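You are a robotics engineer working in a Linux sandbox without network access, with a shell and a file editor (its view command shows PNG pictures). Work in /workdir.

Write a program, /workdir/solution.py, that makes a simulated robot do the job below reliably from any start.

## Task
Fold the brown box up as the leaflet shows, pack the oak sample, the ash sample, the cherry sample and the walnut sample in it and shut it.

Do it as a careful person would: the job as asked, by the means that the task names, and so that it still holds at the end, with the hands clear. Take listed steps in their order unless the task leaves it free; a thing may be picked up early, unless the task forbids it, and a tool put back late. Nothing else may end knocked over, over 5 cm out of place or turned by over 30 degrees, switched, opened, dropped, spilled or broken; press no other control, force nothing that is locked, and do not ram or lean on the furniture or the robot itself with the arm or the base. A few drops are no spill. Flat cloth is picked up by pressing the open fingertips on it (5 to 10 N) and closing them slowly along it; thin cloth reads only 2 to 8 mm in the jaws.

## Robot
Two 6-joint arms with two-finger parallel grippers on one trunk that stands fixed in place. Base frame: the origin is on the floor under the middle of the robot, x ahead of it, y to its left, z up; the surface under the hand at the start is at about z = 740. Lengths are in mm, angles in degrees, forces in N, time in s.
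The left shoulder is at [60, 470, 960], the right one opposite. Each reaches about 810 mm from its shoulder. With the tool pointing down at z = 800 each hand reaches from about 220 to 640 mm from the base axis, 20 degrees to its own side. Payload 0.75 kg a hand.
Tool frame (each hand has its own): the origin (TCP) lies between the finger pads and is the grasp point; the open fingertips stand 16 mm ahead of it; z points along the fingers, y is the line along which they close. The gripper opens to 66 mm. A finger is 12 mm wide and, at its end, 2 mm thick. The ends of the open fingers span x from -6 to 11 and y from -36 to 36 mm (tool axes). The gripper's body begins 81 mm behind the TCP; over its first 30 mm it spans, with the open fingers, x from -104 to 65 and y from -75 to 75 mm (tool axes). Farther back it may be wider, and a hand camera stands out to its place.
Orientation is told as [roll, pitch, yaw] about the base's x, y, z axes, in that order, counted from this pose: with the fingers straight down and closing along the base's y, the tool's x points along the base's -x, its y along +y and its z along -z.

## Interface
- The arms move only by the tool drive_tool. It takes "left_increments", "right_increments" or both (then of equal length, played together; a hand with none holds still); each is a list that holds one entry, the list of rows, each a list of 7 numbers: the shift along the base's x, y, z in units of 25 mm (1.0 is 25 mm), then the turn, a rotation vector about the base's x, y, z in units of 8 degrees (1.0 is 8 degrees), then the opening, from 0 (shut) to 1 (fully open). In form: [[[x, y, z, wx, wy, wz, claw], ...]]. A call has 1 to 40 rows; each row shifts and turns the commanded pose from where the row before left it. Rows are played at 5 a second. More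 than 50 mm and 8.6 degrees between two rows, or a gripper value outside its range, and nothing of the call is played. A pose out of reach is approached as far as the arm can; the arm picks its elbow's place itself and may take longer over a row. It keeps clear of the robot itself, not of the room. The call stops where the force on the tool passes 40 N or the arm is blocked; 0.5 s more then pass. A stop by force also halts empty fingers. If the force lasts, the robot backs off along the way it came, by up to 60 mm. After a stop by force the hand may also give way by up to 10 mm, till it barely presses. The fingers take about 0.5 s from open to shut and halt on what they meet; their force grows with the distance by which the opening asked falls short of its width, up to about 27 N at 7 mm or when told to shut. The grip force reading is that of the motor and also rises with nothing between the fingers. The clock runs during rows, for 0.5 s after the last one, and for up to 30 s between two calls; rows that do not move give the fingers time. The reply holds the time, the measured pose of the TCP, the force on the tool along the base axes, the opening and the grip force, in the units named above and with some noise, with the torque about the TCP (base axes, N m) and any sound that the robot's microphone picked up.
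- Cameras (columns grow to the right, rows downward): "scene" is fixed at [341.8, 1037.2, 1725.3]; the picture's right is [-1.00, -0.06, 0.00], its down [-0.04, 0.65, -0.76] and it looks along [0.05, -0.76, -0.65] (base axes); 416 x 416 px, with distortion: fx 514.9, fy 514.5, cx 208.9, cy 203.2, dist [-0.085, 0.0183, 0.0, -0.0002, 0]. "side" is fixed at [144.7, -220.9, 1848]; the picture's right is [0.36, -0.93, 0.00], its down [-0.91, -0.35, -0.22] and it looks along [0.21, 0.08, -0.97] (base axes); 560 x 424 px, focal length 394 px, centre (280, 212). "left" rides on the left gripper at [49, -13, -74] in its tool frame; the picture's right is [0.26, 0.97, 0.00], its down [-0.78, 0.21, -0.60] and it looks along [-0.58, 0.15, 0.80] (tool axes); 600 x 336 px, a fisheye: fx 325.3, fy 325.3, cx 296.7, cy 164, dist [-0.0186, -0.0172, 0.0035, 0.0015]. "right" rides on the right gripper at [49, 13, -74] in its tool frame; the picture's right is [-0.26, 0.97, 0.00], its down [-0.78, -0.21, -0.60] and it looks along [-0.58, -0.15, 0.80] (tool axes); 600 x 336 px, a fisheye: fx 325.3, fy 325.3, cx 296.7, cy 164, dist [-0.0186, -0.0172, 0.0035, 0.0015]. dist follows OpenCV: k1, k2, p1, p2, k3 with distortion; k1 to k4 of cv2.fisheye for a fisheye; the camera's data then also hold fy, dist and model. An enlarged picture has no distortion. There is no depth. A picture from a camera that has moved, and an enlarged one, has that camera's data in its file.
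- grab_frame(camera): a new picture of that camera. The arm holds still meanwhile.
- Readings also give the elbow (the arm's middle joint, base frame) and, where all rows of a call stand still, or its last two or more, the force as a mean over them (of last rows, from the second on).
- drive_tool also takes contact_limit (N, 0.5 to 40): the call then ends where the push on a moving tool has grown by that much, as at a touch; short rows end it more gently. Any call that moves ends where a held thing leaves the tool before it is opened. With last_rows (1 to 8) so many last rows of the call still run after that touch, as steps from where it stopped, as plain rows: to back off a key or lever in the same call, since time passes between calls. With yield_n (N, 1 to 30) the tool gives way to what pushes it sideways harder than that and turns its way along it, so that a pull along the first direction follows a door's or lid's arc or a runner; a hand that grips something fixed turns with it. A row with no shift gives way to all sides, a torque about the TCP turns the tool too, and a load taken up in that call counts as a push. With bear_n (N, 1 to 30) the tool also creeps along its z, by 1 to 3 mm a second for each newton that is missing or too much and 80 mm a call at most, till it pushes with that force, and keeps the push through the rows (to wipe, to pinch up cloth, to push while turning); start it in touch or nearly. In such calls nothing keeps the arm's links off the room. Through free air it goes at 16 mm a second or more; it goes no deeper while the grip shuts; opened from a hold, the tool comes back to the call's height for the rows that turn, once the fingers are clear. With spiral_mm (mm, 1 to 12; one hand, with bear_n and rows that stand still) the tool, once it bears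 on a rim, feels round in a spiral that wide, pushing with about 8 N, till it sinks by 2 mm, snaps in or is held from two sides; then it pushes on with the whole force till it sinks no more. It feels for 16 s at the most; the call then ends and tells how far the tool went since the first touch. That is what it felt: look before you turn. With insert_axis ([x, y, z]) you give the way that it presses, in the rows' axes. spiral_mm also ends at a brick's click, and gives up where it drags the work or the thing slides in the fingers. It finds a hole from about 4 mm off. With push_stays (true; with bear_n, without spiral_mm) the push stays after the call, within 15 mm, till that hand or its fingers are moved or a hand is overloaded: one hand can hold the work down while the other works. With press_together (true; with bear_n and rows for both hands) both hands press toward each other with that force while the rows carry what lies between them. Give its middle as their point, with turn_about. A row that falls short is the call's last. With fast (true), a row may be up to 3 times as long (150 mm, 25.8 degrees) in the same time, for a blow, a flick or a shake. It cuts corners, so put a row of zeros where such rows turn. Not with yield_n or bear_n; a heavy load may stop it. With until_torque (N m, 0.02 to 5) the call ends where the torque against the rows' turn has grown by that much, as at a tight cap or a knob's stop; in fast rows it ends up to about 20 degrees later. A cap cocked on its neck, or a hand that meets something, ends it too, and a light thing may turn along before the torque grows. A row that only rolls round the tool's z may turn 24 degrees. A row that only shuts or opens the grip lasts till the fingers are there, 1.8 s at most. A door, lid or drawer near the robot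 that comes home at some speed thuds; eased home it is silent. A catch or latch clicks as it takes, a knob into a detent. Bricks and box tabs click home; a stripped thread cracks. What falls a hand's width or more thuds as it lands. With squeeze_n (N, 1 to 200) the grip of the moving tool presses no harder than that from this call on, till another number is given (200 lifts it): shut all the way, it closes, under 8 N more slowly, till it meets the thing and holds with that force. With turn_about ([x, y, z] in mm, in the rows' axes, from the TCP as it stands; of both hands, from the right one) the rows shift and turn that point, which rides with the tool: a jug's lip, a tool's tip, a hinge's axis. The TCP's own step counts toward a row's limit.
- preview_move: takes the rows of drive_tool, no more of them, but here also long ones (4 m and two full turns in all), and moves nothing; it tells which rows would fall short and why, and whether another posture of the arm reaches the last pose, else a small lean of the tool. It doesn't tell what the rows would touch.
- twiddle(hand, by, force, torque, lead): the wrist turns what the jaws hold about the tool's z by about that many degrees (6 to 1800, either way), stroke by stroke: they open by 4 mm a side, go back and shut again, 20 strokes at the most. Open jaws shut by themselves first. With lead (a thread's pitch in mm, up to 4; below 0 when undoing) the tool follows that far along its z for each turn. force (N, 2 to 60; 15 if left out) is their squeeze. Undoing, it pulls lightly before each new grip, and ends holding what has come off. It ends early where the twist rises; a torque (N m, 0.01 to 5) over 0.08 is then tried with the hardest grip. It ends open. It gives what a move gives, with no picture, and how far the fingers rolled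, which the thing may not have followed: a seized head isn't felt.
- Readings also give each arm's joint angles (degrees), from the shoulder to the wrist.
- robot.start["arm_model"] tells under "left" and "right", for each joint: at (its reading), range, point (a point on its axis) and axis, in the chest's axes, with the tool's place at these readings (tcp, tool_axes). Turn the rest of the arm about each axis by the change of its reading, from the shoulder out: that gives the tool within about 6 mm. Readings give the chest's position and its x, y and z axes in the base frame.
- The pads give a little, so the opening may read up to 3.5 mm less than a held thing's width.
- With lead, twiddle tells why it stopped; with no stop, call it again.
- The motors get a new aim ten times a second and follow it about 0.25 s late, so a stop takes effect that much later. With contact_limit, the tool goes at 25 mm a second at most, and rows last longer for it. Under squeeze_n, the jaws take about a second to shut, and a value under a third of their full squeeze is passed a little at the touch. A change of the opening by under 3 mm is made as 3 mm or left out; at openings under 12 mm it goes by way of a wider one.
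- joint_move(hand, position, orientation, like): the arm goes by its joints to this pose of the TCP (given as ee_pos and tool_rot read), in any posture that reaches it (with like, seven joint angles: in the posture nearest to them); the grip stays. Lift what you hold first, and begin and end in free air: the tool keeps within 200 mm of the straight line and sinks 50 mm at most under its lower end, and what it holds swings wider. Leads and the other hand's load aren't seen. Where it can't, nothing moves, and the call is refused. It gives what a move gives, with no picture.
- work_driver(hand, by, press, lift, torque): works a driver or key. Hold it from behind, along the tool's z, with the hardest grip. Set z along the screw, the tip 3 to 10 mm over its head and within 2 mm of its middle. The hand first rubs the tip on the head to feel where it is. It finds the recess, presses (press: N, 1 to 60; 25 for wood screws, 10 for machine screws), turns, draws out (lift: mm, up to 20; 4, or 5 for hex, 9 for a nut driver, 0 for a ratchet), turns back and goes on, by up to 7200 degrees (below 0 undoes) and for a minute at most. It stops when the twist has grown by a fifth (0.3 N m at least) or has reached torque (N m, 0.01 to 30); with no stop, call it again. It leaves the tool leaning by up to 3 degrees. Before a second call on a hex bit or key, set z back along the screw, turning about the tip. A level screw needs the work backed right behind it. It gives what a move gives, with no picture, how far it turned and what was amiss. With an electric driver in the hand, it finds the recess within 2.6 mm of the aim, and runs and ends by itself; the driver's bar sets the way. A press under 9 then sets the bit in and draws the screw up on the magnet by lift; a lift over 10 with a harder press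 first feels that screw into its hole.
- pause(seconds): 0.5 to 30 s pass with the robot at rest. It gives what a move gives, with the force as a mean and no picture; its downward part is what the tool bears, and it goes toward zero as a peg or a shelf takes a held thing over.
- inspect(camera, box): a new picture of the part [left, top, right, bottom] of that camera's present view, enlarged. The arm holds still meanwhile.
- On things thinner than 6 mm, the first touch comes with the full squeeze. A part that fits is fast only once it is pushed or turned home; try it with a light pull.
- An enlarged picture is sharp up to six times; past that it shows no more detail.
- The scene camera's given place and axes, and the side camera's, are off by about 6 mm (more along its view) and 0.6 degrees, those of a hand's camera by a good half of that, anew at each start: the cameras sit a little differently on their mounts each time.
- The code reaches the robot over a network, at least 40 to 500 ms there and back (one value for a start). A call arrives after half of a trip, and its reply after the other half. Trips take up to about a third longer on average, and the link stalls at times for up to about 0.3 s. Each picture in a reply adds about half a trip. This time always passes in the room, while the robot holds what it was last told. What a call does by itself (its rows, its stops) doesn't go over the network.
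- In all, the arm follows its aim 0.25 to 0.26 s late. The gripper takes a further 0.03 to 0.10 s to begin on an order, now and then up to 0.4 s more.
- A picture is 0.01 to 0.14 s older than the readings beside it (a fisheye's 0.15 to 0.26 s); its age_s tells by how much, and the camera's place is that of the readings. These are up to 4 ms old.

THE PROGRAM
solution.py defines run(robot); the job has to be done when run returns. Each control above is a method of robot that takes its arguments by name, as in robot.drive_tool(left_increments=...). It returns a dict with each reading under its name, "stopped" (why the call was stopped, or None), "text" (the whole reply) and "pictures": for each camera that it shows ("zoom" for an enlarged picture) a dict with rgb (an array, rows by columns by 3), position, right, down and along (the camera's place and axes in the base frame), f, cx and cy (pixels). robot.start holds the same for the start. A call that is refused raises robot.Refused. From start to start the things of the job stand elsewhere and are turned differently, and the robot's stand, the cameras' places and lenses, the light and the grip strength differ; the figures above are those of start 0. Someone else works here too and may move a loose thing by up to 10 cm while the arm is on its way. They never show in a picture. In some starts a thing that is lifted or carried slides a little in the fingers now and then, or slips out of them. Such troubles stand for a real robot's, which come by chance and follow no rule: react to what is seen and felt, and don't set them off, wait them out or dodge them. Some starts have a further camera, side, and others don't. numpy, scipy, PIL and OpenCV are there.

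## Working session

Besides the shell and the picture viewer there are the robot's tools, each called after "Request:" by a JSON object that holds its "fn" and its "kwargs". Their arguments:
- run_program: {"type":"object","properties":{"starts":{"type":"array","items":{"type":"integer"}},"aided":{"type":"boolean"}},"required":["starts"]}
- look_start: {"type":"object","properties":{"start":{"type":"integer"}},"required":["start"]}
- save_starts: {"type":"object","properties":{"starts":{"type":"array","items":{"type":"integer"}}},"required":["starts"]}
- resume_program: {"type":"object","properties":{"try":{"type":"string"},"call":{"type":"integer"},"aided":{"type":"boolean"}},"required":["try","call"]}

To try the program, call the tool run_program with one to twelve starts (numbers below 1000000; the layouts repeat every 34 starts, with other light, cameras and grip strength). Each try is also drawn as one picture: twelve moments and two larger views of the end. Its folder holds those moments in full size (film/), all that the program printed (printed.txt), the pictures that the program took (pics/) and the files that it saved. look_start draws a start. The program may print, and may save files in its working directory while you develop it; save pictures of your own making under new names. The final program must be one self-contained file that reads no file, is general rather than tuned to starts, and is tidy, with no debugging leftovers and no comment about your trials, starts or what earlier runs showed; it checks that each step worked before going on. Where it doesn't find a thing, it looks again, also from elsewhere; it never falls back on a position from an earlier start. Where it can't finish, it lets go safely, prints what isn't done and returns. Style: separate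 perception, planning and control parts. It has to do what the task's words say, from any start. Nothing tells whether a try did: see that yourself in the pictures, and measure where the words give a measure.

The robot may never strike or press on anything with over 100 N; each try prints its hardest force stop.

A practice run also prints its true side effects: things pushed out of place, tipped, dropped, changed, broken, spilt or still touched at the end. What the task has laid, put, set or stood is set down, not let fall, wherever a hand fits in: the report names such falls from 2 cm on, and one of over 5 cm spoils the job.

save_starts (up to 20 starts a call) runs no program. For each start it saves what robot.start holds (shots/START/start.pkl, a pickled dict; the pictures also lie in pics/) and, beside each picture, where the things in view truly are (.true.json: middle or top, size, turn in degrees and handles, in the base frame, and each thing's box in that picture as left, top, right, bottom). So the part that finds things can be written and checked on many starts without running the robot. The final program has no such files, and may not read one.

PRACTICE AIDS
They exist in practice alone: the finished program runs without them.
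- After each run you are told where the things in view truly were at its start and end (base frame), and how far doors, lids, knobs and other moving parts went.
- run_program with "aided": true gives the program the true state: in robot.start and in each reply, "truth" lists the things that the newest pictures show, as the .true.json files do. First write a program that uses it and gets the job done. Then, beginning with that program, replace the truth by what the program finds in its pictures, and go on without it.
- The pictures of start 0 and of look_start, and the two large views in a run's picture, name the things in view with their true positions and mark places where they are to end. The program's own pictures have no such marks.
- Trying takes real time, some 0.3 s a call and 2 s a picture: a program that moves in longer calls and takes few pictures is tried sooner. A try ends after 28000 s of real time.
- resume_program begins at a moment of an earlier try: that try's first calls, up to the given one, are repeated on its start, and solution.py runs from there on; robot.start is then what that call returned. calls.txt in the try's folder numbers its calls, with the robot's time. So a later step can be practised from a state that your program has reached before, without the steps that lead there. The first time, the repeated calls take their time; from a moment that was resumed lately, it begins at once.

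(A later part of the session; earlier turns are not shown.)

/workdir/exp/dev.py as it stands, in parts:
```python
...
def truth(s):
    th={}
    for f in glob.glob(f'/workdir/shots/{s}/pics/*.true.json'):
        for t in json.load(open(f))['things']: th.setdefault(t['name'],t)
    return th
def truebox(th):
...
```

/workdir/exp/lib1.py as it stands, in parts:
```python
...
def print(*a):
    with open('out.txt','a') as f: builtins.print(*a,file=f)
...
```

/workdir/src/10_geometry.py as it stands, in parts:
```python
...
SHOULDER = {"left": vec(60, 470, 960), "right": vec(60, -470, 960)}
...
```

```bash
cd /workdir && cat exp/lib1.py exp/steps.py
```

```text
import builtins, signal, pickle, base64, traceback
np.set_printoptions(precision=1, suppress=True, linewidth=200)
def _dog(*a): raise SystemExit('watchdog')
signal.signal(signal.SIGALRM,_dog); signal.alarm(2400)
def print(*a):
    with open('out.txt','a') as f: builtins.print(*a,file=f)
def dump(rig,tag,extra=None):
    st=dict(survey={k:v for k,v in rig.survey.__dict__.items()},extra=extra,arms={h:dict(order=a.order,goal=a.goal,heading=a.heading,opening=a.opening,aim=(a.aim.tool.p,a.aim.tool.R,a.aim.opening,a.aim.push,a.aim.at)) for h,a in rig.arms.items()})
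    rig.reply=rig.robot.pause(seconds=0.5)
    builtins.print('CMD',tag,rig.reply['clock'],base64.b64encode(pickle.dumps(st)).decode(),file=open('state.txt','a'))
def restore(robot):
    robot.start=robot.pause(seconds=0.5)
    rig=Rig(robot); st=pickle.loads(base64.b64decode(STATE)); rig.survey.__dict__.update(st['survey']); rig.extra=st['extra']
    for h,a in rig.arms.items():
        d=st['arms'][h]; p,R,*rest=d.pop('aim'); a.__dict__.update(d); a.aim=Aim(Pose(p,R),*rest)
    return rig
def angles(r):
    return ' '.join(f"{''.join(w[0] for w in t['name'].split()[2:])}={t['now']:.0f}" for t in r.get('truth',[]) if 'now' in t and abs(t['now'])>1)+' '+' '.join(f"box{[int(x) for x in t['centre']]} {t['yaw']:.0f}/{t.get('tilt')}" for t in r.get('truth',[]) if t['name']=='brown box')
def true_box(r):
    t=[t for t in r['truth'] if t['name']=='brown box'][0]; return on_table(*t['centre'][:2],t['yaw'])
_cams={}
def zoom(rig,cam,P,half):
    if cam not in _cams: _cams[cam]=rig.look(cam)
    c=_cams[cam]; u,v=c.project(np.array(P,float)); W,H=c.size
    hh=min(half*c.focal[0]/np.linalg.norm(P-c.pose.p),H/2); hw=hh*W/H
    u=np.clip(u,hw,W-hw); v=np.clip(v,hh,H-hh)
    return rig.robot.inspect(camera=cam,box=[float(x) for x in (u-hw,v-hh,u+hw,v+hh)])
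def st(rig,tag,*arms):
    B=rig.survey.box.inverse(); s=tag
    for a in arms:
        s+=f" {a.hand[0]} at{B@(a.tool@a.aim.at)} err{B.R@(a.tool@a.aim.at-a.aim.tool@a.aim.at)} r{B.R@turn_between(a.aim.tool.R,a.tool.R)} F{B.R@a.force} w{a.width}"
    print(s,angles(rig.reply),('STOP '+str(rig.reply['stopped'])) if rig.reply.get('stopped') else '',' '.join(l for l in rig.reply.get('text','').split('\n') if 'sound' in l.lower() or 'click' in l.lower() or 'short' in l.lower()))
_play=Rig.play
def _logged(self,ways,*a,**k):
    ok=_play(self,ways,*a,**k)
    with open('log.pkl','ab') as f: pickle.dump(({h:dict(order=a.order,goal=a.goal,heading=a.heading,joints=a.joints,push=a.aim.push,at=a.aim.at,moved=a in ways) for h,a in self.arms.items()},{a:v for a,v in self.reply.items() if a!='pictures'}),f)
    if not ok: print('STOPPED',self.stop,[l[:200] for l in self.reply['text'].split('\n') if 'reach' in l])
    return ok
Rig.play=_logged
def natural(hand,p,lean=0,spin=0,side=0):
    d=np.array(p)-SHOULDER[hand]; az=math.degrees(math.atan2(d[1],d[0]))
    return Pose(p,turn(Z,az)@turn(X,side)@turn(Y,-lean)@turn(Z,spin)@TOOL_DOWN)
def peek(rig,arm,target,dist,lean,spin,side):
    T=natural(arm.hand,target,lean,spin,side); look=T.R@vec(-.58,0,.8)
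    return Aim(T.shifted(-look*dist-T.R@vec(49,0,-74)),OPENING)
def park(hand): return Aim(arm_chain(hand,vec(5,-15,105,0,90,0))[0],OPENING)
def calibrate(rig):
    S=rig.survey; L,R=rig.arms['left'],rig.arms['right']
    for dist,lean,spin,side in ((300,-15,0,0),(260,0,75,-20),(260,0,-75,20),(280,-25,0,-25)):
        rig.travel({L:peek(rig,L,S.box@vec(0,220,0),dist,lean,spin,side),R:peek(rig,R,S.box@vec(0,-110,0),dist,lean,-spin,-side)})
        st(rig,'cal',L,R)
        for h in SHOULDER:
            print(h,S.absorb(rig.look(h)),np.array(S.quality))
    print(S.state[:12],S.state[12:24],S.state[36:])
def see(rig,hand,mm=5,deg=2):
    S=rig.survey; S.unsettle(mm,deg); ok=S.absorb(rig.look(hand)); print('see',hand,ok,np.array(S.quality),S.state[36:]); return ok
def drag(rig,target):
    S=rig.survey; L,R=rig.arms['left'],rig.arms['right']; spots={R:vec(0,-70,CARD),L:vec(0,260,CARD)}
    def aim(arm,box,lift=0,press=0,way=0*X):
        P=box@spots[arm]; return fingertip(P+Z*lift,facing(arm.hand,P,max(0,(np.linalg.norm((P-SHOULDER[arm.hand])[:2])-520)/3)),0,push=press*(-Z+0.35*way))
    B=S.box
    rig.travel({a:aim(a,B,12) for a in spots}); rig.play({a:straight(a.aim,[aim(a,B,0,9)]) for a in spots}); st(rig,'press',R,L)
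    n=12; boxes=[on_table(*(B.p+(target.p-B.p)*t)[:2],B.yaw+wrap(target.yaw-B.yaw)*t) for t in eased(n)]
    way={a:unit(target@spots[a]-B@spots[a]) for a in spots}
    rig.play({a:[aim(a,b,0,9,way[a]) for b in boxes] for a in spots},rest=2); S.unsettle(10,3,target); st(rig,'dragged',R,L)
    rig.play({a:straight(a.aim,[aim(a,target,0,0),aim(a,target,15,0)]) for a in spots}); st(rig,'up',R,L)
def hold(rig,arm,spot,toward,lean=35,press=20):
    A=lambda *a: pressing(spot,toward,lean,*a).placed(rig.survey.box)
    rig.travel({arm:A(25,0)}); rig.move(arm,A(2,0),A(0,press)); st(rig,'hold',arm)
def nip(rig,arm,f,top=30,dwell=0):
    S=rig.survey; h=arm.hand
    def s2(tag): st(rig,f'{tag} Q{rig.reply[h+"_gripper_force"]}',arm)
    A=lambda *a,**k: f.nip(*a,**k).placed(S.box)
    r0=-3.5
    rig.travel({arm:A(r0,f.span,lift=40,out=7)}); see(rig,h,3,1)
    for attempt in range(3):
        rig.move(arm,A(r0,f.span,lift=4,out=7)); rig.settle(arm,within=1.5)
        rig.move(arm,A(r0,f.span,out=7,press=6),A(r0,f.span,out=-1,press=6,inward=6),speed=.6); s2('slid')
        rig.move(arm,A(r0,f.span,press=22,inward=5),rest=0)
        rig.play({arm:[arm.aim.copy(opening=f.width-10)]},squeeze_n=10,rest=0); s2('squeeze')
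        w=arm.width+2
        rig.move(arm,*[A(r,w,press=22,inward=5).copy(opening=f.width-10) for r in np.linspace(0,top,6)],speed=.8,rest=3+5*dwell); s2('rolled')
        held=arm.width>w-9
        rig.move(arm,A(top,66,press=6),A(top/2,66,press=6),A(0,66,press=3),A(0,66,lift=2),rest=0); s2('back')
        if held: return
def sweep(rig,arm,f,top,dwell=5,start=15,effort=1):
    S=rig.survey
    A=lambda *a,**k: f.behind(*a,**k).placed(S.box)
    if start<30:
        rig.move(arm,*[f.foot(*a).placed(S.box) for a in ((6,),(6,5),(-2,5,6))],speed=.6); st(rig,'foot',arm)
    rig.move(arm,*[A(t,effort=effort) for t in np.linspace(start,top-18,16)]); st(rig,f'short',arm); arm.anchor()
    rig.move(arm,*[A(t,effort=effort) for t in np.linspace(top-18,top,4)],rest=5*dwell,speed=.7); st(rig,f'swept {top}',arm)
    back=0.6*top-12
    rig.move(arm,*[A(t,effort=max(0,t-back-15)/(top-back)) for t in np.linspace(top,back,8)],speed=1.3); st(rig,'released',arm)
def lift(rig,arm,by=60): rig.move(arm,arm.aim.copy(push=(0,0,0)),arm.aim.copy(push=(0,0,0),shift=by*Z),speed=1.5,rest=0)
def side(rig,arm,s,y=-55):
    f=Fold('side',vec(s*86.5,y,0),s*X,50.5,176,upright(Y))
    nip(rig,arm,f,27); sweep(rig,arm,f,138,6,start=12); lift(rig,arm,45)
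    rig.survey.angles['side'+'+-'[s<0]]=80
def ear(rig,arm,s,end,top=118):
    A=lambda *a: ear_aim(s,end,*a).placed(rig.survey.box)
    rig.travel({arm:A(-20).copy(shift=55*Z)})
    rig.move(arm,*[A(t) for t in np.linspace(-20,40,5)],speed=.8); st(rig,'ear40',arm)
    rig.move(arm,*[A(t) for t in np.linspace(40,top,7)],speed=.8,rest=20); st(rig,'ear',arm)
    rig.move(arm,*[A(t,0) for t in np.linspace(top,50,6)],A(50,0).copy(shift=50*Z),speed=1.2); st(rig,'ear free')
    rig.survey.angles[('front','back')[end>0]+' ear'+'+-'[s<0]]=78
def right(rig,arm,s,y=-20):
    f=Fold('side',vec(s*86.5,y,0),s*X,50.5,176,upright(Y))
    A=lambda *a,**k: f.behind(*a,**k).placed(rig.survey.box)
    rig.travel({arm:A(62,effort=0).copy(shift=30*Z)})
    rig.move(arm,A(62,effort=0),A(80,effort=0),A(92,effort=.5),speed=.7,rest=3); st(rig,'righted',arm)
    rig.move(arm,A(70,effort=0),A(70,effort=0).copy(shift=35*Z)); st(rig,'left')
def front1(rig,arm):
    S=rig.survey; R=upright(-X)
    f=Fold('inner',vec(0,-148.5,0),-Y,48.1,170,R,12)
    nip(rig,arm,f,30)
    A=lambda *a,**k: scooping_aim(R,*a,**k).placed(S.box)
    P=lambda y,z: fingertip(vec(0,y,z),leaning(R,-Y,35),OPENING,-Y).placed(S.box)
    rig.move(arm,P(-204,6),P(-204,0).copy(push=-3*Z),P(-191,0).copy(push=-3*Z+3*Y),speed=.6); st(rig,'under',arm)
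    rig.move(arm,A(5,9,8,1),A(20,12,10,1.5),A(36,13,10,1.5),speed=.6); st(rig,'scooped',arm)
    rig.move(arm,A(22,8,6),A(12,4,4),A(10,4,4,gap=22)); st(rig,'set')
def front2(rig,arm):
    S=rig.survey; R=upright(-X)
    A=lambda *a,**k: rolling_aim(R,*a,**k).placed(S.box)
    a=A(14,5,5,20,gap=12)
    rig.move(arm,arm.aim.copy(shift=45*Z),a.copy(shift=45*Z),a,squeeze_n=200); rig.settle(arm,within=1.5); st(rig,'behind',arm)
    for way in (((14,5,5,20,(1,0)),(25,10,9,20,(2.5,0)),(33,18,15,20,(3,-1.5)),(36,30,20,30,(2.5,-1.5))),((39,44,21,40,(2,-1.5)),(43,56,21,50,(1.5,-2))),((60,58,20,58,(1,-2.5)),(74,60,20,58,(.5,-3)),),((80,68,20,58,(0,-4)),),((81,80,20,58,(-1.5,-6)),),((82,75,35,58,(-2.5,-8)),),((84,70,55,58,(-3,-8)),),((86,72,68,58,(-3,-6)),),((86,72,68,None,(0,-5)),),((88,80,78,None,(0,-4)),)):
        rig.move(arm,*[A(*w) for w in way],speed=.5); st(rig,str(way[-1][:3]),arm)
        assert distance(arm.tool,arm.aim.tool)<32
def front3(rig,arm):
    S=rig.survey; R=upright(-X)
    P=lambda z,w,down=0: Aim(Pose(vec(0,-93.1+w/2,z+TIP),R),w,-down*Z).placed(S.box)
    rig.move(arm,P(13,24,3),speed=.5); st(rig,'low',arm)
    rig.play({arm:[arm.aim.toward(P(13,10,0),t).copy(opening=24-14*t) for t in (.25,.5,.75,1)]+[P(13,10,0).copy(opening=0)]},rest=3); st(rig,'pinch',arm)
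    rig.move(arm,P(11,10,15).copy(opening=0),rest=2); st(rig,'down15',arm)
    rig.move(arm,P(11,10,26).copy(opening=0),rest=2); st(rig,'down26',arm)
    rig.move(arm,P(11,10,0).copy(opening=0),rest=0)
    rig.play({arm:[arm.aim.copy(opening=35)]},rest=2); st(rig,'open',arm)
    lift(rig,arm,60)
def front4(rig,arm):
    S=rig.survey; R=upright(-Y)
    P=lambda z,down=0: fingertip(vec(0,-86.5,z),R,OPENING,None,-down*Z).placed(S.box)
    rig.travel({arm:P(62)}); rig.settle(arm)
    for f in (8,16,24,30):
        rig.move(arm,P(53,f),rest=2); st(rig,f'press {f}',arm)
    rig.move(arm,P(53),P(70)); st(rig,'off',arm)
def wing(rig,arm,s,top=155):
    f=Fold('wing',vec(s*82,245,0),s*X,42.2,161,upright(-Y))
    nip(rig,arm,f,24); sweep(rig,arm,f,top,5,start=12); lift(rig,arm,55)
    rig.survey.angles['wing'+'+-'[s<0]]=90
def flap(rig,arm):
    f=Fold('flap',vec(0,314.6,0),Y,41.6,155,upright(-X))
    nip(rig,arm,f,24); sweep(rig,arm,f,95,0,start=12); lift(rig,arm,55)
    rig.survey.angles['flap']=60
def holdroll(rig,arm,press=15,lean=45):
    A=lambda *a: pressing(vec(0,-88,WALL),-Y,lean,*a).placed(rig.survey.box)
    rig.travel({arm:A(20,0)}); rig.move(arm,A(3,0)); rig.settle(arm,within=1.5); rig.move(arm,A(0,press)); st(rig,'hold',arm)
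def liftlid(rig,arm):
    A=lambda *a: lifting_aim(*a).placed(rig.survey.box)
    rig.travel({arm:A(0,40,40)}); rig.move(arm,A(0,40)); rig.settle(arm,within=1.5)
    rig.play({arm:[A(0,0)]},rest=2,squeeze_n=200); st(rig,'pinched',arm)
    rig.move(arm,*[A(t,0) for t in np.linspace(0,54,8)],rest=15); st(rig,'lifted',arm); assert ' l=3' not in angles(rig.reply)
    rig.move(arm,*[A(t,0) for t in np.linspace(54,22,5)],speed=1.3,rest=0); st(rig,'lowered',arm)
    rig.move(arm,A(22,50),A(22,50,45)); st(rig,'let go',arm)
def swing(rig,arm,top,start=6.5,flip=1):
    A=lambda t: swinging_aim(t,flip).placed(rig.survey.box)
    rig.travel({arm:A(start).copy(shift=rig.survey.box.R@(45*opening_out(start+8)))}); st(rig,'behind',arm)
    rig.move(arm,*[A(t) for t in np.linspace(start,62,8)],speed=1.2); st(rig,'62',arm)
    rig.move(arm,*[A(t) for t in np.linspace(62,top,10)]); st(rig,'swung',arm)
def unswing(rig,arm,top):
    A=lambda t: swinging_aim(t).placed(rig.survey.box).copy(push=(0,0,0))
    rig.robot.pause(seconds=5)
    rig.move(arm,*[A(t) for t in np.linspace(top,25,12)],A(25).copy(shift=rig.survey.box.R@(45*opening_out(33))),speed=1.4); st(rig,'unswung',arm)
def shut(rig,L,R):
    S=rig.survey
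    swing(rig,L,134,start=22,flip=-1)
    T=lambda *a,**k: tucking_aim(*a,**k).placed(S.box)
    rig.move(R,R.aim.copy(push=(0,0,0)),R.aim.copy(push=(0,0,0),shift=S.box.R@vec(0,-80,60)),speed=1.5,rest=0)
    rig.move(L,*[swinging_aim(t,-1).placed(S.box) for t in np.linspace(134,155,5)],speed=.7); st(rig,'low',L); assert distance(L.tool,L.aim.tool)<9
    a=T(25,40,gap=25)
    rig.travel({R:a.copy(shift=S.box.R@vec(0,-70,20))}); rig.move(R,a,T(25,40,gap=8)); rig.settle(R,within=1.5); st(rig,'over',R)
    rig.move(R,T(25,40),T(22,46),speed=.7); st(rig,'taken',R); assert distance(R.tool,R.aim.tool)<12
    Rb=leaning(upright(-Y),Y,15); at=vec(5.5,0,TIP)
    B=lambda y,z,down=0: Aim(Pose(vec(0,y,z)-Rb@at,Rb),OPENING,-down*Z,at).placed(S.box)
    rig.move(L,L.aim.copy(push=(0,0,0),shift=S.box.R@vec(0,60,10)),B(112,75),B(108,8),B(95,6),speed=1.3); rig.settle(L,within=1.5)
    rig.move(L,B(95,0,3),B(95,0,14),speed=.7); st(rig,'backstop',L)
    stop=(S.box.inverse()@(L.tool@at))[1]; S.unsettle(0,0,S.box.shifted(S.box.R@Y*(stop-94.5)))
    rig.move(R,T(21,60),T(19.5,75),T(19,90),speed=.6); st(rig,'short',R); R.anchor()
    rig.move(R,T(18,103),speed=.6); st(rig,'pushed',R)
    rig.move(R,T(13,101,26),speed=.5); st(rig,'13',R)
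    rig.move(R,T(8,95,17),speed=.5); st(rig,'8',R)
    rig.move(R,T(6,45,12),T(0,0,9).copy(push=-4*Z),speed=.6,rest=25); st(rig,'pressed',R)
    rig.move(R,T(0,0,9,gap=5),T(0,0,9,gap=70)); st(rig,'free',R)
    rig.move(L,B(95,0),B(110,10),B(130,120),speed=1.5); st(rig,'clear',L)
```

```bash
cd /workdir && for f in exp/e{9,10,11,12,13,14,15,16,17,18,19,20,21}.py exp/mk.py exp/dry.py exp/dev.py exp/mont.py show.sh show2.sh last.sh; do echo "#### $f"; cat $f; done; ls runs 2>/dev/null | tail -5; ls
```

```text
#### exp/e9.py
import re
def pinch_aim(C,u,flip,lean,roll,w,inner=-9,lift=0,push=0,h=0):
    ax=np.cross(u,Z); R=turn(ax,roll)@turn(u,lean)@tool_axes(-Z,flip*u)
    at=vec(-5.5*np.sign(R[2,0])*min(1,abs(lean)/8),-flip*w/2,TIP)
    return Aim(Pose(C+inner*u+Z*(CARD+lift)-R@at,R),w,-Z*push-u*h,at)
def probe(robot,arm,T):
    cur=arm_chain(arm.hand,arm.order)[0]
    rows=[[*((T.p-cur.p)/25),*(turn_between(cur.R,T.R)/8),1.0]]+[[-0.2,0,0,0,0,0,1.0]]*39
    r=robot.preview_move(**{arm.hand+'_increments':[[[float(x) for x in row] for row in rows]]})
    m=re.search(r'row (\d+): the arm would meet',r['text'])
    return (T.p[0]-5*(int(m.group(1))-1)) if m else r['text'][:300]
def run(robot):
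    rig=restore(robot); S=rig.survey; L,R=rig.arms['left'],rig.arms['right']
    for y in (-330,-200,-50,80):
        for z in (757,800,850,900,950):
            print(y,z,[probe(robot,R,Pose((330,y,z),turn(Z,yaw)@TOOL_DOWN)) for yaw in (0,90)])
    for s,lean,r0,push,h,Q in ((1,5,-3.2,25,10,18),):
        C,u=vec(s*86.5,0,0),s*X
        print('trial',s,lean,r0,push,Q)
        A=lambda *a,**k: pinch_aim(C,u,-s,lean,*a,**k).placed(S.box)
        rig.travel({R:A(r0,66,lift=35)}); S.unsettle(5,2)
        print(S.absorb(rig.look('right')),np.array(S.quality),S.state[36:])
        rig.move(R,A(r0,66,lift=3)); rig.settle(R); st(rig,'low',R)
        rig.move(R,A(r0,66,push=push)); st(rig,f'press',R)
        rig.play({R:[R.aim.copy(opening=44)]},squeeze_n=Q,rest=0); st(rig,'squeeze',R)
        w=R.width+3
        for roll in (-3,-1,3,10,20,30,40):
            rig.play({R:straight(R.aim,[A(roll,w,push=push,h=h).copy(opening=44)])},rest=0); st(rig,f'roll{roll} {rig.reply["right_gripper_force"]}',R)
            if roll==10: rig.look('right')
            if R.width<45: break
        rig.look('right')
        rig.move(R,A(roll,66,push=5),rest=0); st(rig,'open',R)
        rig.move(R,A(roll,66,lift=15)); st(rig,'back',R)
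    dump(rig,'back')
#### exp/e10.py
def tip_aim(hand,P,lean=0,push=0,lift=0,w=0,spin=0):
    R=natural(hand,P,lean,spin).R; at=vec(0,0,TIP)
    return Aim(Pose(P+Z*lift-R@at,R),w,-Z*push,at)
def run(robot):
    rig=restore(robot); S=rig.survey; L,R=rig.arms['left'],rig.arms['right']
    rng=np.random.default_rng(0); data=[]
    def raw(arm,order,tag):
        r=robot.drive_tool(**{arm.hand+'_increments':[[arm.row(order,0.),[0,0,0,0,0,0,0.],[0,0,0,0,0,0,0.]]]}); arm.note(r); rig.reply=r
        data.append((tag,arm.order.copy(),arm.joints.copy(),arm.force,r[arm.hand+'_moment'],true_box(r).p)); pickle.dump(data,open('id.pkl','wb'))
        if r['stopped']: print(r['stopped']); raise SystemExit
    P=vec(400,-310,740)
    rig.travel({R:tip_aim('right',P,15,lift=10)}); rig.settle(R); rig.move(R,tip_aim('right',P,15,push=18)); st(rig,'press',R)
    o=R.order.copy()
    for i in range(26): raw(R,o+rng.uniform(-1,1,6)*vec(1,.8,.8,1.2,1.2,1.5),'id')
    raw(R,o,'id'); rig.move(R,tip_aim('right',P,15,lift=20))
    P=S.box@vec(0,-40,3); PL=S.box@vec(0,170,3)
    rig.travel({R:tip_aim('right',P,0,lift=10),L:tip_aim('left',PL,0,lift=10)}); rig.settle(R,L)
    rig.play({R:straight(R.aim,[tip_aim('right',P,0,push=10)]),L:straight(L.aim,[tip_aim('left',PL,0,push=30)])}); st(rig,'press',R,L)
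    o=R.order.copy()
    for d in (1,2,3,4,5,6,7,8,9,10,8,6,4,2,0,-2,-4,-6,-8): raw(R,o+vec(d,0,0,0,0,0),'held'); print(d,R.order-R.joints,R.force,angles(rig.reply))
    rig.move(L,tip_aim('left',PL,0,lift=20))
    for d in (-6,-4,-2,0,2,4,6): raw(R,o+vec(d,0,0,0,0,0),'free'); print(d,R.order-R.joints,R.force,angles(rig.reply))
#### exp/e11.py
def pinch_aim(C,u,flip,lean,roll,w,inner=-10,lift=0,push=0,h=0):
    ax=np.cross(u,Z); R=turn(ax,roll)@turn(u,lean)@tool_axes(-Z,flip*u)
    at=vec(-5.5*np.sign(R[2,0])*min(1,abs(lean)/8),-flip*w/2,TIP)
    return Aim(Pose(C+inner*u+Z*(CARD+lift)-R@at,R),w,-Z*push-u*h,at)
def run(robot):
    rig=restore(robot); S=rig.survey; L,R=rig.arms['left'],rig.arms['right']
    Arm.GIVE=np.degrees(1/vec(46,200,190,100,90,10.4))
    def s2(tag):
        st(rig,f'{tag} Q{rig.reply["right_gripper_force"]} M{rig.reply["right_moment"]}',R)
        robot.inspect(camera='right',box=[150,50,450,170])
    for s,lean,r0,push,h,Q in ((1,5,-3.2,24,0,11),):
        C,u=vec(s*86.5,0,0),s*X
        A=lambda *a,**k: pinch_aim(C,u,-s,lean,*a,**k).placed(S.box)
        rig.travel({R:A(r0,66,lift=35)}); S.unsettle(5,2)
        print(S.absorb(rig.look('right')),np.array(S.quality),S.state[36:])
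        rig.move(R,A(r0,66,lift=3)); rig.settle(R); st(rig,'low',R)
        rig.move(R,A(r0,66,push=push)); s2('press')
        rig.play({R:[R.aim.copy(opening=40)]},squeeze_n=Q,rest=0); s2('squeeze')
        w=R.width+3
        for roll in (-3,-1,3,8,13,18,23,28,33,40):
            rig.play({R:straight(R.aim,[A(roll,w,push=push,h=h).copy(opening=40)])},rest=0); s2(f'roll{roll}')
            if R.width<43: break
        rig.move(R,A(roll,66,push=5),rest=0); st(rig,'open',R)
        rig.move(R,A(roll,66,lift=15)); st(rig,'back',R)
    dump(rig,'back')
#### exp/e12.py
def run(robot):
    rig=restore(robot); S=rig.survey; L,R=rig.arms['left'],rig.arms['right']
    drag(rig,on_table(392,-55,0))
    rig.travel({L:park('left'),R:peek(rig,R,S.box@vec(0,-60,0),280,0,0,0)}); see(rig,'right')
    zoom(rig,'side',S.box@vec(0,0,0),220)
    dump(rig,'dragged')
    for s,y,lean in ((1,-40,6),(-1,-30,0)):
        fold(rig,R,Fold('side',vec(s*86.5,y,0),s*X,50.5,leaning(upright(-Y),-Y,lean)))
        dump(rig,f'side{s}')
    zoom(rig,'scene',S.box@vec(0,0,0),180)
#### exp/e13.py
def hold(rig,arm,spot,lean,toward,press=18,opening=50):
    S=rig.survey
    R=leaning(upright(toward),toward,lean)
    A=lambda lift,p: Aim(Pose(spot+Z*(CARD+lift)-R@vec(5.5*np.sign(-R[2,0]),0,TIP),R),opening,-p*Z,vec(5.5*np.sign(-R[2,0]),0,TIP)).placed(S.box)
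    rig.travel({arm:A(25,0)}); rig.move(arm,A(2,0),A(0,press)); st(rig,'hold',arm)
def sweep_aim(crease,out,R,theta,h,width=50.5,push=0):
    d=out*math.cos(math.radians(theta))+Z*math.sin(math.radians(theta)); n=out*math.sin(math.radians(theta))-Z*math.cos(math.radians(theta))
    E=crease+Z*1.5+d*width+n*1.5
    t=min(theta,83.5); t=83.5 if theta<83.5 else theta
    u=out*math.cos(math.radians(t))+Z*math.sin(math.radians(t))
    return fingertip(E-h*u,R,66,out,push=-n*push)
def run(robot):
    rig=restore(robot); S=rig.survey; L,R=rig.arms['left'],rig.arms['right']
    S.unsettle(1,0.5,true_box(robot.pause(seconds=.5)) if 0 else on_table(399,-33,2)); S.angles={'side+':19,'side-':22}
    rig.travel({R:peek(rig,R,S.box@vec(0,-60,0),280,0,0,0)}); see(rig,'right',5,2)
    hold(rig,L,vec(0,60,0),35,Y)
    Rr=leaning(upright(-Y),-Y,15); C=vec(86.5,-35,0)
    A=lambda th,h=12,push=0,w=50.5: sweep_aim(C,X,Rr,th,h,w,push).placed(S.box)
    rig.travel({R:A(19,12,w=58).copy(shift=Z*20)}); rig.move(R,A(19,14,w=58)); rig.settle(R); st(rig,'low',R,L)
    last=19
    for top in (60,90,110,130,150):
        ths=np.arange(last,top+.1,5)
        rig.move(R,*[A(t,13,3,49) for t in ths],speed=.6); st(rig,f'swept {top}',R,L)
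        back=max(19,top-75)
        rig.move(R,*[A(t,13,0,49) for t in np.arange(top,back-.1,-5)],A(back,13,0,56),speed=.8); st(rig,f'back',R)
        robot.pause(seconds=3); rig.reply=robot.pause(seconds=.5); st(rig,'later')
        last=back
        if top==110: dump(rig,'s110')
    zoom(rig,'scene',S.box@vec(0,0,0),180)
#### exp/e14.py
def run(robot):
    rig=restore(robot); S=rig.survey; L,R=rig.arms['left'],rig.arms['right']
    Rr=leaning(upright(-Y),-Y,15); C=vec(86.5,-35,0)
    A=lambda th,h=12,push=0,w=50.5: sweep_aim(C,X,Rr,th,h,w,push).placed(S.box)
    last=40
    for top,F,T in ((120,5,0),(120,5,5),(120,5,20),(138,7,0),(138,7,5),(138,7,20),(140,12,0),(140,12,10)):
        ths=np.arange(last,top+.1,2)[::-1][::3][::-1]
        rig.move(R,*[A(t,8,F*t/top,49) for t in ths],speed=1); st(rig,f'swept {top} {F} {T}',R)
        if T: rig.reply=robot.pause(seconds=T); st(rig,'held')
        back=60
        rig.move(R,*[A(t,8,F*max(0,t-90)/top,49) for t in np.arange(top,back-.1,-6)],speed=1.3); st(rig,f'back')
        last=back
#### exp/e15.py
def run(robot):
    rig=restore(robot); S=rig.survey; L,R=rig.arms['left'],rig.arms['right']
    S.angles={'side+':54,'side-':22}
    lift(rig,R); lift(rig,L)
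    f=Fold('wing+',vec(82,245,0),X,42.2,161,upright(-Y))
    rig.travel({L:f.nip(0,60,lift=80).placed(S.box)}); st(rig,'go')
    hold(rig,R,vec(0,150,0),-Y,45)
    nip(rig,L,f,24)
    sweep(rig,L,f,140,start=12)
    sweep(rig,L,f,160,start=75)
    sweep(rig,L,f,178,start=85)
    lift(rig,L)
    f=Fold('flap',vec(0,314.6,0),Y,41.6,155,upright(-X))
    nip(rig,L,f,24)
    sweep(rig,L,f,140,start=12)
    sweep(rig,L,f,178,start=75)
    lift(rig,L)
    zoom(rig,'scene',S.box@vec(0,200,0),200)
#### exp/e16.py
def run(robot):
    rig=restore(robot); S=rig.survey; L,R=rig.arms['left'],rig.arms['right']
    lift(rig,L,20); hold(rig,L,vec(0,30,0),Y,42,20)
    front1(rig,R); dump(rig,'front1')
    lift(rig,L,20); hold(rig,L,vec(0,72,0),Y,42)
    ear(rig,R,1,-1,143); ear(rig,R,-1,-1,136)
    right(rig,R,-1); right(rig,R,1); dump(rig,'ears')
    front2(rig,R); zoom(rig,'side',S.box@vec(0,-80,0),170); dump(rig,'front2')
#### exp/e17.py
def run(robot):
    rig=restore(robot); S=rig.survey; L,R=rig.arms['left'],rig.arms['right']
    front2(rig,R); dump(rig,'front2')
    front3(rig,R); zoom(rig,'side',S.box@vec(0,-80,0),170); dump(rig,'front3')
#### exp/e18.py
def run(robot):
    rig=restore(robot); S=rig.survey; L,R=rig.arms['left'],rig.arms['right']
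    front4(rig,R); dump(rig,'front4')
#### exp/e19.py
def run(robot):
    rig=restore(robot); S=rig.survey; L,R=rig.arms['left'],rig.arms['right']
    S.angles={'side+':89,'side-':89,'front':89.5,'top':89,'inner':90,'front ear+':89.5,'front ear-':89.5}
    lift(rig,L,80)
    rig.travel({L:Fold('wing',vec(82,245,0),X,42.2,161,upright(-Y)).nip(0,60,lift=80).placed(S.box)}); st(rig,'go')
    hold(rig,R,vec(0,150,0),-Y,45)
    wing(rig,L,1,165); wing(rig,L,-1,165); flap(rig,L); dump(rig,'flap')
    lift(rig,R,70); holdroll(rig,R)
    ear(rig,L,1,1,143); ear(rig,L,-1,1,143); dump(rig,'backears')
    lift(rig,L,20); rig.travel({L:lifting_aim(0,40,70).placed(S.box)}); lift(rig,R,40); hold(rig,R,vec(0,-45,0),-Y,10,14)
    liftlid(rig,L); swing(rig,L,100); unswing(rig,L,100); lift(rig,R,80); dump(rig,'raised'); holdroll(rig,R)
    shut(rig,L,R); rig.robot.pause(seconds=10); rig.travel({R:park('right')}); st(rig,'end')
    zoom(rig,'scene',S.box@vec(0,0,0),170); zoom(rig,'side',S.box@vec(0,0,0),170)
#### exp/e20.py
def run(robot):
    rig=restore(robot); S=rig.survey; L,R=rig.arms['left'],rig.arms['right']
    holdroll(rig,R); shut(rig,L,R); rig.robot.pause(seconds=10); rig.travel({R:park('right')}); st(rig,'end')
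    zoom(rig,'scene',S.box@vec(0,0,0),170); zoom(rig,'side',S.box@vec(0,0,0),170)
#### exp/e21.py
def run(robot):
    rig=restore(robot); S=rig.survey; L,R=rig.arms['left'],rig.arms['right']
    lift(rig,R,40); hold(rig,R,vec(0,-45,0),-Y,10,14)
    liftlid(rig,L); swing(rig,L,100); unswing(rig,L,100); lift(rig,R,80); dump(rig,'raised')
    holdroll(rig,R)
    shut(rig,L,R); rig.robot.pause(seconds=10); rig.travel({R:park('right')}); st(rig,'end')
    zoom(rig,'scene',S.box@vec(0,0,0),170); zoom(rig,'side',S.box@vec(0,0,0),170)
#### exp/mk.py
import sys,glob,re
state=None
if len(sys.argv)>2:
    d=glob.glob(f'/workdir/runs/{int(sys.argv[2]):03d}_*'+(f'start{sys.argv[4]}' if len(sys.argv)>4 else ''))[0]
    L=[l for l in open(d+'/state.txt') if l.split()[1]==sys.argv[3]][-1].split()
    t=float(L[2]); state=L[3]
    calls=[l.split() for l in open(d+'/calls.txt')]
    c=min((c for c in calls if c[0].isdigit()),key=lambda c:abs(float(c[1])-t+0.1))
    print('resume',d.split('/')[-1],c,t)
open('/workdir/solution.py','w').write(''.join(open(f).read() for f in sorted(glob.glob('/workdir/src/*.py')))+f'STATE={state!r}\n'+open('/workdir/exp/lib1.py').read()+''.join(open(f'/workdir/exp/{n}.py').read() for n in sys.argv[1].split('+')))
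#### exp/dry.py
"""dry run of solution.py-like builds: python3 exp/dry.py steps+eN [x y yaw]  (kinematics only)"""
import sys,glob
from scipy.spatial import cKDTree
for _f in sorted(glob.glob('/workdir/src/*.py')): exec(compile(open(_f).read(),_f,'exec'))
import builtins
exec(open('/workdir/exp/lib1.py').read()); print=builtins.print; signal.alarm(250)
def _box(x0,x1,y,z0,z1,d=9):
    g=[np.linspace(a,b,max(2,int(abs(b-a)/d)+1)) for a,b in ((x0,x1),(-y,y),(z0,z1))]
    P=np.stack(np.meshgrid(*g,indexing='ij'),-1); m=np.ones(P.shape[:3],bool); m[1:-1,1:-1,1:-1]=False; return P[m]
BODY=np.vstack([_box(-20,20,76,-72,-100),_box(42,65,28,-66,-88),_box(-113,-60,25,-115,-158),_box(-60,-30,20,-100,-130),_box(-36,20,30,-81,-215)])
def cloud(hand,q,w):
    T,ax,pts=arm_chain(hand,q); F=[]
    for z in np.linspace(TIP,-72,10):
        t=(TIP-z); F+=[(sx*min(27,5.5+t*.31),sy*(w/2+o),z) for sx in(-1,1) for sy in (-1,1) for o in (t*.11,min(30,2+t*.49))]
    u=unit(pts[3]-pts[2]); a=unit(np.cross(u,Z+.01*X)); b=np.cross(u,a)
    arm=[pts[3]-u*s+35*(a*np.cos(t)+b*np.sin(t)) for s in np.arange(-20,320,15) for t in np.arange(0,6.28,.5)]
    return T@np.vstack([BODY,F]),np.array(arm)
M={}
def _m(k,v): M[k]=min(M.get(k,1e9),float(v))
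def _play(self,ways,rest=1,**o):
    count=max(len(a) for a in ways.values())+rest
    for i in range(count):
        for arm,aims in ways.items():
            before=arm.order.copy(); arm.rows([aims[min(i,len(aims)-1)]]); arm.joints=arm.goal; arm.width=arm.opening if 'squeeze_n' not in o and (arm.opening>50 or arm.aim.push[2]>-15) else max(arm.opening,arm.width-3*('squeeze_n' in o)*2)
            h=arm.hand[0]
            for q in (arm.goal,arm.order):
                _m(h+'pitch',q[4]); _m(h+'range',np.minimum(q-JOINT_RANGE[:,0],JOINT_RANGE[:,1]-q).min()); _m(h+'elbow',q[2]-11.3)
                P,_=cloud(arm.hand,q,arm.width); low=P[P[:,2]<890]
                if len(low): _m(h+'body',low[:,0].min()-177)
                if q is arm.goal: _m(h+'hull',P[:len(BODY),2].min()-TABLE_Z); _m(h+'leaf',575-(P[:,0]-0.45*(P[:,2]-740)).max())
            _m(h+'-step',-np.abs(arm.order-before).max())
        if i%2==0 or i==count-1:
            for k in ('goal','order'):
                A,B=(np.vstack(cloud(a.hand,getattr(a,k),a.width)) for a in self.arms.values())
                _m('gap',cKDTree(A).query(B,distance_upper_bound=150)[0].min())
    CLOCK[0]+=count*.2+.9
    return True
CLOCK=[0]
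Rig.play=_play; Rig.settle=lambda *a,**k:None; Arm.anchor=lambda s:None; Rig.look=lambda s,c:None
LIM=dict(pitch=22,range=12,elbow=18,body=15,hull=25,leaf=15,gap=45); LIM['-step']=-14
def st(rig,tag,*a):
    bad={k:round(v) for k,v in M.items() if v<LIM[k if k=='gap' else k[1:]]}
    if bad: print(tag,bad)
    M.clear()
class _D(dict):
    def __missing__(s,k): return ''
class Fake:
    def __init__(s):
        s.start=_D()
        for h in SHOULDER:
            q=vec(40,20,80,0,80,40); T=arm_chain(h,q)[0]
            s.start.update({h+'_ee_pos':T.p,h+'_tool_rot':Rotation.from_matrix(T.R@TOOL_DOWN).as_euler('xyz',degrees=True),h+'_joint angles':np.insert(q,2,0),h+'_gripper_width':66,h+'_contact_force':[0,0,0]})
    def pause(s,**k): return s.start
BOX=[float(x) for x in sys.argv[2:5]] or [400,-50,0]
def restore(robot):
    rig=Rig(robot); rig.survey.unsettle(0,0,on_table(*BOX)); return rig
for n in sys.argv[1].split('+'): exec(compile(open(f'/workdir/exp/{n}.py').read(),n,'exec'))
zoom=dump=see=lambda *a,**k:None
run(Fake()); print('time',round(CLOCK[0]))
#### exp/dev.py
import sys,glob,json,pickle,os
for _f in sorted(glob.glob('/workdir/src/*.py')): exec(compile(open(_f).read(),_f,'exec'))
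from PIL import Image
np.set_printoptions(precision=1, suppress=True, linewidth=200)
def loadview(png,joints=None):
    c=json.load(open(png[:-4]+'.json')); c['rgb']=np.array(Image.open(png).convert('RGB')); return View(c,png.split('_')[-1][:-4],joints)
def truth(s):
    th={}
    for f in glob.glob(f'/workdir/shots/{s}/pics/*.true.json'):
        for t in json.load(open(f))['things']: th.setdefault(t['name'],t)
    return th
def truebox(th):
    if isinstance(th,list): th={t['name']:t for t in th}
    b=th['brown box']; A=[[0,0]];Bp=[b['centre'][:2]]
    ref={'lid':(0,228.2),'lid flap':(0,335.1),'inner wall':(0,-173),'front wall':(0,-116.7),'back wall':(0,116.7),'right side':(111.7,0),'left side':(-111.7,0),'right front ear':(111.6,-117.4),'left front ear':(-111.6,-117.4),'right back ear':(111.6,116.2),'left back ear':(-111.6,116.2),'right lid wing':(101.5,231.5),'left lid wing':(-101.5,231.5)}
    for n,p in ref.items():
        t=th.get('brown box '+n)
        if t and t['centre'][2]<743: A.append(p);Bp.append(t['centre'][:2])
    if len(A)<4: return on_table(*b['centre'][:2],b['yaw'])
    A=np.array(A,float);Bp=np.array(Bp); a=A-A.mean(0);c=Bp-Bp.mean(0)
    y=np.degrees(np.arctan2((a[:,0]*c[:,1]-a[:,1]*c[:,0]).sum(),(a*c).sum()))
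    return on_table(*(Bp.mean(0)-turn(Z,y)[:2,:2]@A.mean(0)),y)
def loadlog(f):
    out=[]
    with open(f,'rb') as fh:
        while True:
            try: out.append(pickle.load(fh))
            except EOFError: return out
def rundir(n): return glob.glob(f'/workdir/runs/{int(n):03d}_*')[0]
#### exp/mont.py
import sys,glob,os
from PIL import Image, ImageDraw
def mont(files,cols,out='/tmp/m.png',scale=1.0,label=True):
    ims=[Image.open(f).convert('RGB') for f in files]
    if scale!=1: ims=[i.resize((int(i.width*scale),int(i.height*scale)),Image.LANCZOS) for i in ims]
    w=max(i.width for i in ims);h=max(i.height for i in ims)
    W=Image.new('RGB',(w*cols,h*((len(ims)+cols-1)//cols)))
    for k,(i,f) in enumerate(zip(ims,files)):
        W.paste(i,(w*(k%cols),h*(k//cols)))
        if label: ImageDraw.Draw(W).text((w*(k%cols)+3,h*(k//cols)+3),os.path.basename(f)[:-4],fill=(255,255,0))
    W.save(out)
if __name__=='__main__':
    cols=int(sys.argv[1]); scale=float(sys.argv[2]); mont(sys.argv[3:],cols,scale=scale)
#### show.sh
d=$(/workdir/last.sh); date +%H:%M; cut -c1-230 $d/out.txt | sed 's/, 74[12]\]/]/; s/\/0  $//; s/ r\[[^]]*\]//; s/  */ /g; s/\[ /[/g' | grep -v "${1:-^slid\|^squeeze\|^back\|^see}"
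#### show2.sh
/workdir/show.sh "${1:-^slid\|^squeeze\|^back \|^foot}" | sed 's/\b[lr]s=89//g; s/\b[lr]fe=\(89\|90\)//g; s/\b\(wt\|fw\|iw\)=\(89\|90\)//g; s/  */ /g'
#### last.sh
d=$(ls -d /workdir/runs/* | tail -1); echo $d
044_start0
045_start0
046_start0
047_start0
048_start0
exp
exp_bak_1400
last.sh
pics
runs
shots
show.sh
show2.sh
solution.py
src
src_bak_1400
start0
```

View /workdir/start0/pics/000_scene.png

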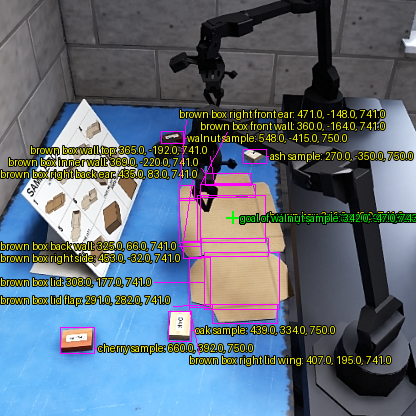

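View /workdir/start0/pics/000_side.png

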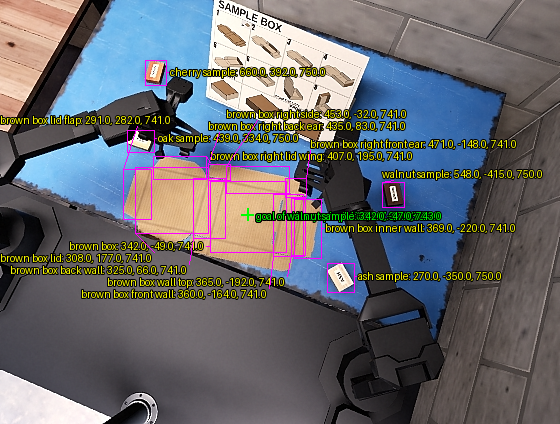

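```bash
cd /workdir && cat > /tmp/lay.py <<'EOF'
exec(open('/workdir/exp/dev.py').read())
for s in range(34):
    th=truth(s); b=truebox(th)
    out=f"{s:2d} box {b.p[0]:4.0f} {b.p[1]:5.0f} {b.yaw:5.0f} "
    for n in ('oak','cherry','ash','walnut'):
        t=th.get(n+' sample')
        if t:
            c=np.array(t['centre']); h='left' if c[1]>0 else 'right'
            out+=f"| {n[:3]} {c[0]:4.0f} {c[1]:5.0f} y{t['yaw']:4.0f} d{np.linalg.norm((c-SHOULDER[h])[:2]):4.0f} "
        else: out+=f"| {n} ? "
    others=[k for k in th if 'sample' not in k and 'brown box' not in k]
    print(out,[(k,th[k]['centre']) for k in others], 'side' if os.path.exists(f'/workdir/shots/{s}/pics/000_side.png') else '')
print(json.dumps(truth(0)['oak sample']))
print(os.listdir('/workdir/shots/0/pics'))
EOF
timeout 100 python3 /tmp/lay.py
```

```text
 0 box  342   -49     9 | oak  439   334 y  92 d 403 | che  660   392 y  11 d 605 | ash  270  -350 y  50 d 242 | wal  548  -415 y-151 d 491  [] side
 1 box  393    30    34 | oak  539   250 y  17 d 527 | che  522   384 y -27 d 470 | ash  444  -440 y -23 d 385 | wal  652  -266 y -70 d 626  [] side
 2 box  398  -232    -9 | oak  395   304 y  64 d 374 | che  535   169 y-121 d 562 | ash  335  -484 y-164 d 275 | wal  650  -445 y-173 d 591  [] side
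 3 box  426   -78   -10 | oak  338   358 y -99 d 300 | che  430   377 y -61 d 382 | ash  455  -431 y  85 d 397 | wal  664  -274 y  73 d 635  [] side
 4 box  378   -18     8 | oak  435   376 y -59 d 387 | che  536   299 y  92 d 506 | ash  278  -448 y -92 d 219 | wal  534  -368 y-165 d 485  [] side
 5 box  377  -136    24 | oak  487   379 y -68 d 437 | che  328   257 y 127 d 342 | ash  479  -383 y  66 d 428 | wal  362  -437 y-137 d 304  [] side
 6 box  366  -114   -32 | oak  450   451 y 125 d 390 | che  268   170 y  12 d 365 | ash  393  -411 y -64 d 338 | wal  649  -421 y 133 d 591  [] side
 7 box  470   -93    35 | oak  445   416 y  41 d 389 | che  492   261 y-163 d 480 | ash  666  -391 y -19 d 611 | wal  509  -397 y  81 d 455  [] side
 8 box  433   -95     4 | oak  307   380 y  78 d 263 | che  506   308 y -62 d 475 | ash  304  -338 y-121 d 277 | wal  547  -351 y  16 d 501  [] side
 9 box  366   -12    -4 | oak  249   384 y  12 d 208 | che  621   335 y-127 d 577 | ash  355  -348 y  64 d 319 | wal  545  -318 y -18 d 508  [] side
10 box  390   -76    32 | oak  450   372 y -30 d 402 | che  628   273 y 168 d 601 | ash  406  -419 y -89 d 350 | wal  540  -530 y  91 d 484  [] side
11 box  490   -54    18 | oak  414   372 y -34 d 367 | che  549   373 y  48 d 499 | ash  475  -340 y-108 d 435 | wal  663  -267 y  92 d 636  [] side
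12 box  450   -97     5 | oak  505   351 y  35 d 461 | che  684   271 y 161 d 655 | ash  458  -366 y-133 d 411 | wal  675  -394 y  98 d 620  [] side
13 box  474   -86    23 | oak  425   358 y -84 d 382 | che  611   168 y 174 d 628 | ash  641  -370 y 140 d 590 | wal  272  -443 y 115 d 214  [] side
14 box  419  -121    12 | oak  430   376 y-134 d 382 | che  501   247 y -27 d 494 | ash  352  -419 y  23 d 296 | wal  526  -366 y 126 d 477  [] side
15 box  390  -102    34 | oak  505   102 y 122 d 577 | che  466   262 y  76 d 456 | ash  361  -427 y-108 d 304 | wal  464  -467 y 170 d 404  [] side
16 box  340  -103   -12 | oak  594   124 y 124 d 636 | che  605   392 y-151 d 551 | ash  544  -293 y -76 d 515 | wal  423  -435 y  93 d 365  [] side
17 box  338   -18   167 | oak  486   413 y 109 d 430 | che  246   212 y   1 d 318 | ash  461  -334 y-145 d 423 | wal  447  -457 y 121 d 387  [] side
18 box  425    42  -176 | oak  490   362 y-153 d 443 | che  378   518 y  39 d 322 | ash  432  -441 y -91 d 373 | wal  648  -359 y -98 d 598  [] side
19 box  305    -5     7 | oak  401   526 y  88 d 346 | che  517   313 y  80 d 483 | ash  462  -395 y  28 d 409 | wal  386  -243 y-167 d 397  [] side
20 box  353   -13    13 | oak  230   417 y -60 d 178 | che  536   398 y  47 d 481 | ash  317  -298 y  31 d 309 | wal  416  -437 y 121 d 358  [] side
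21 box  348    35    37 | oak  425   321 y -89 d 394 | che  422   453 y -13 d 362 | ash  614  -209 y  74 d 612 | wal  277  -235 y -31 d 320  [('leaflet', [718.0, 138.0, 873.0])] side
22 box  371  -104    26 | oak  509   161 y  95 d 545 | che  439   236 y -94 d 445 | ash  315  -425 y  21 d 259 | wal  412  -473 y 107 d 352  [] side
23 box  393    -3    21 | oak  568   213 y 174 d 569 | che  547   346 y -14 d 503 | ash  603  -230 y-170 d 594 | wal  449  -476 y 105 d 389  [] side
24 box  279   -26    21 | oak  391   287 y 174 d 378 | che  391   395 y -99 d 339 | ash  391  -287 y  38 d 378 | wal  509  -309 y -69 d 477  [] side
25 box  416   -16    17 | oak  333   480 y   0 d 273 | che  604   325 y  67 d 563 | ash  303  -265 y-170 d 318 | wal  489  -319 y 105 d 455  [] side
26 box  336   -14    28 | oak  389   420 y-113 d 333 | che  426   293 y-124 d 407 | ash  401  -345 y   4 d 363 | wal  609  -286 y -19 d 579  [] side
27 box  364  -130     1 | oak  492   322 y 173 d 457 | che  625    69 y-129 d 693 | ash  328  -609 y-107 d 302 | wal  361  -402 y -53 d 309  [] side
28 box  392    13    17 | oak  385   514 y  37 d 328 | che  556   391 y -18 d 502 | ash  534  -277 y-180 d 512 | wal  650  -356 y -76 d 601  [] side
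29 box  303   -35    14 | oak  498   356 y   4 d 453 | che  474   227 y-148 d 480 | ash  338  -299 y -54 d 326 | wal  429  -270 y -65 d 420  [] side
30 box  450  -118    33 | oak  619   347 y -23 d 572 | che  312   320 y  72 d 293 | ash  535  -373 y  34 d 485 | wal  412  -495 y  19 d 353  [] side
31 box  347  -118   -34 | oak  415   281 y-150 d 402 | che  438   440 y 110 d 379 | ash  243  -440 y-127 d 185 | wal  539  -360 y  47 d 491  [] side
32 box  440    14  -170 | oak  307   247 y  -8 d 333 | che  496   326 y-113 d 459 | ash  484  -466 y  29 d 424 | wal  311  -475 y-152 d 251  [] side
33 box  364  -117     5 | oak  235   305 y 142 d 241 | che  386   359 y -78 d 344 | ash  291  -445 y 150 d 232 | wal  497  -462 y -22 d 437  [] side
{"name": "oak sample", "centre": [439.0, 334.0, 750.0], "size": [66.0, 46.0, 20.0], "yaw": 92.0, "tilt": 0, "foot_top_z": [740.0, 760.0], "box": [127, 130, 154, 152]}
['000_scene.png', '000_left.json', '000_left.png', '000_side.true.json', '000_scene.json', '000_scene.true.json', '000_right.true.json', '000_right.png', '000_left.true.json', '000_side.json', '000_right.json', '000_side.png']
```

```bash
cd /workdir && python3 exp/mont.py 6 0.72 $(for s in $(seq 0 17); do echo shots/$s/pics/000_scene.png; done) && cp /tmp/m.png /tmp/m1.png && python3 exp/mont.py 6 0.72 $(for s in $(seq 18 35); do echo shots/$s/pics/000_scene.png; done) && cp /tmp/m.png /tmp/m2.png
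```

```text
(no output)
```

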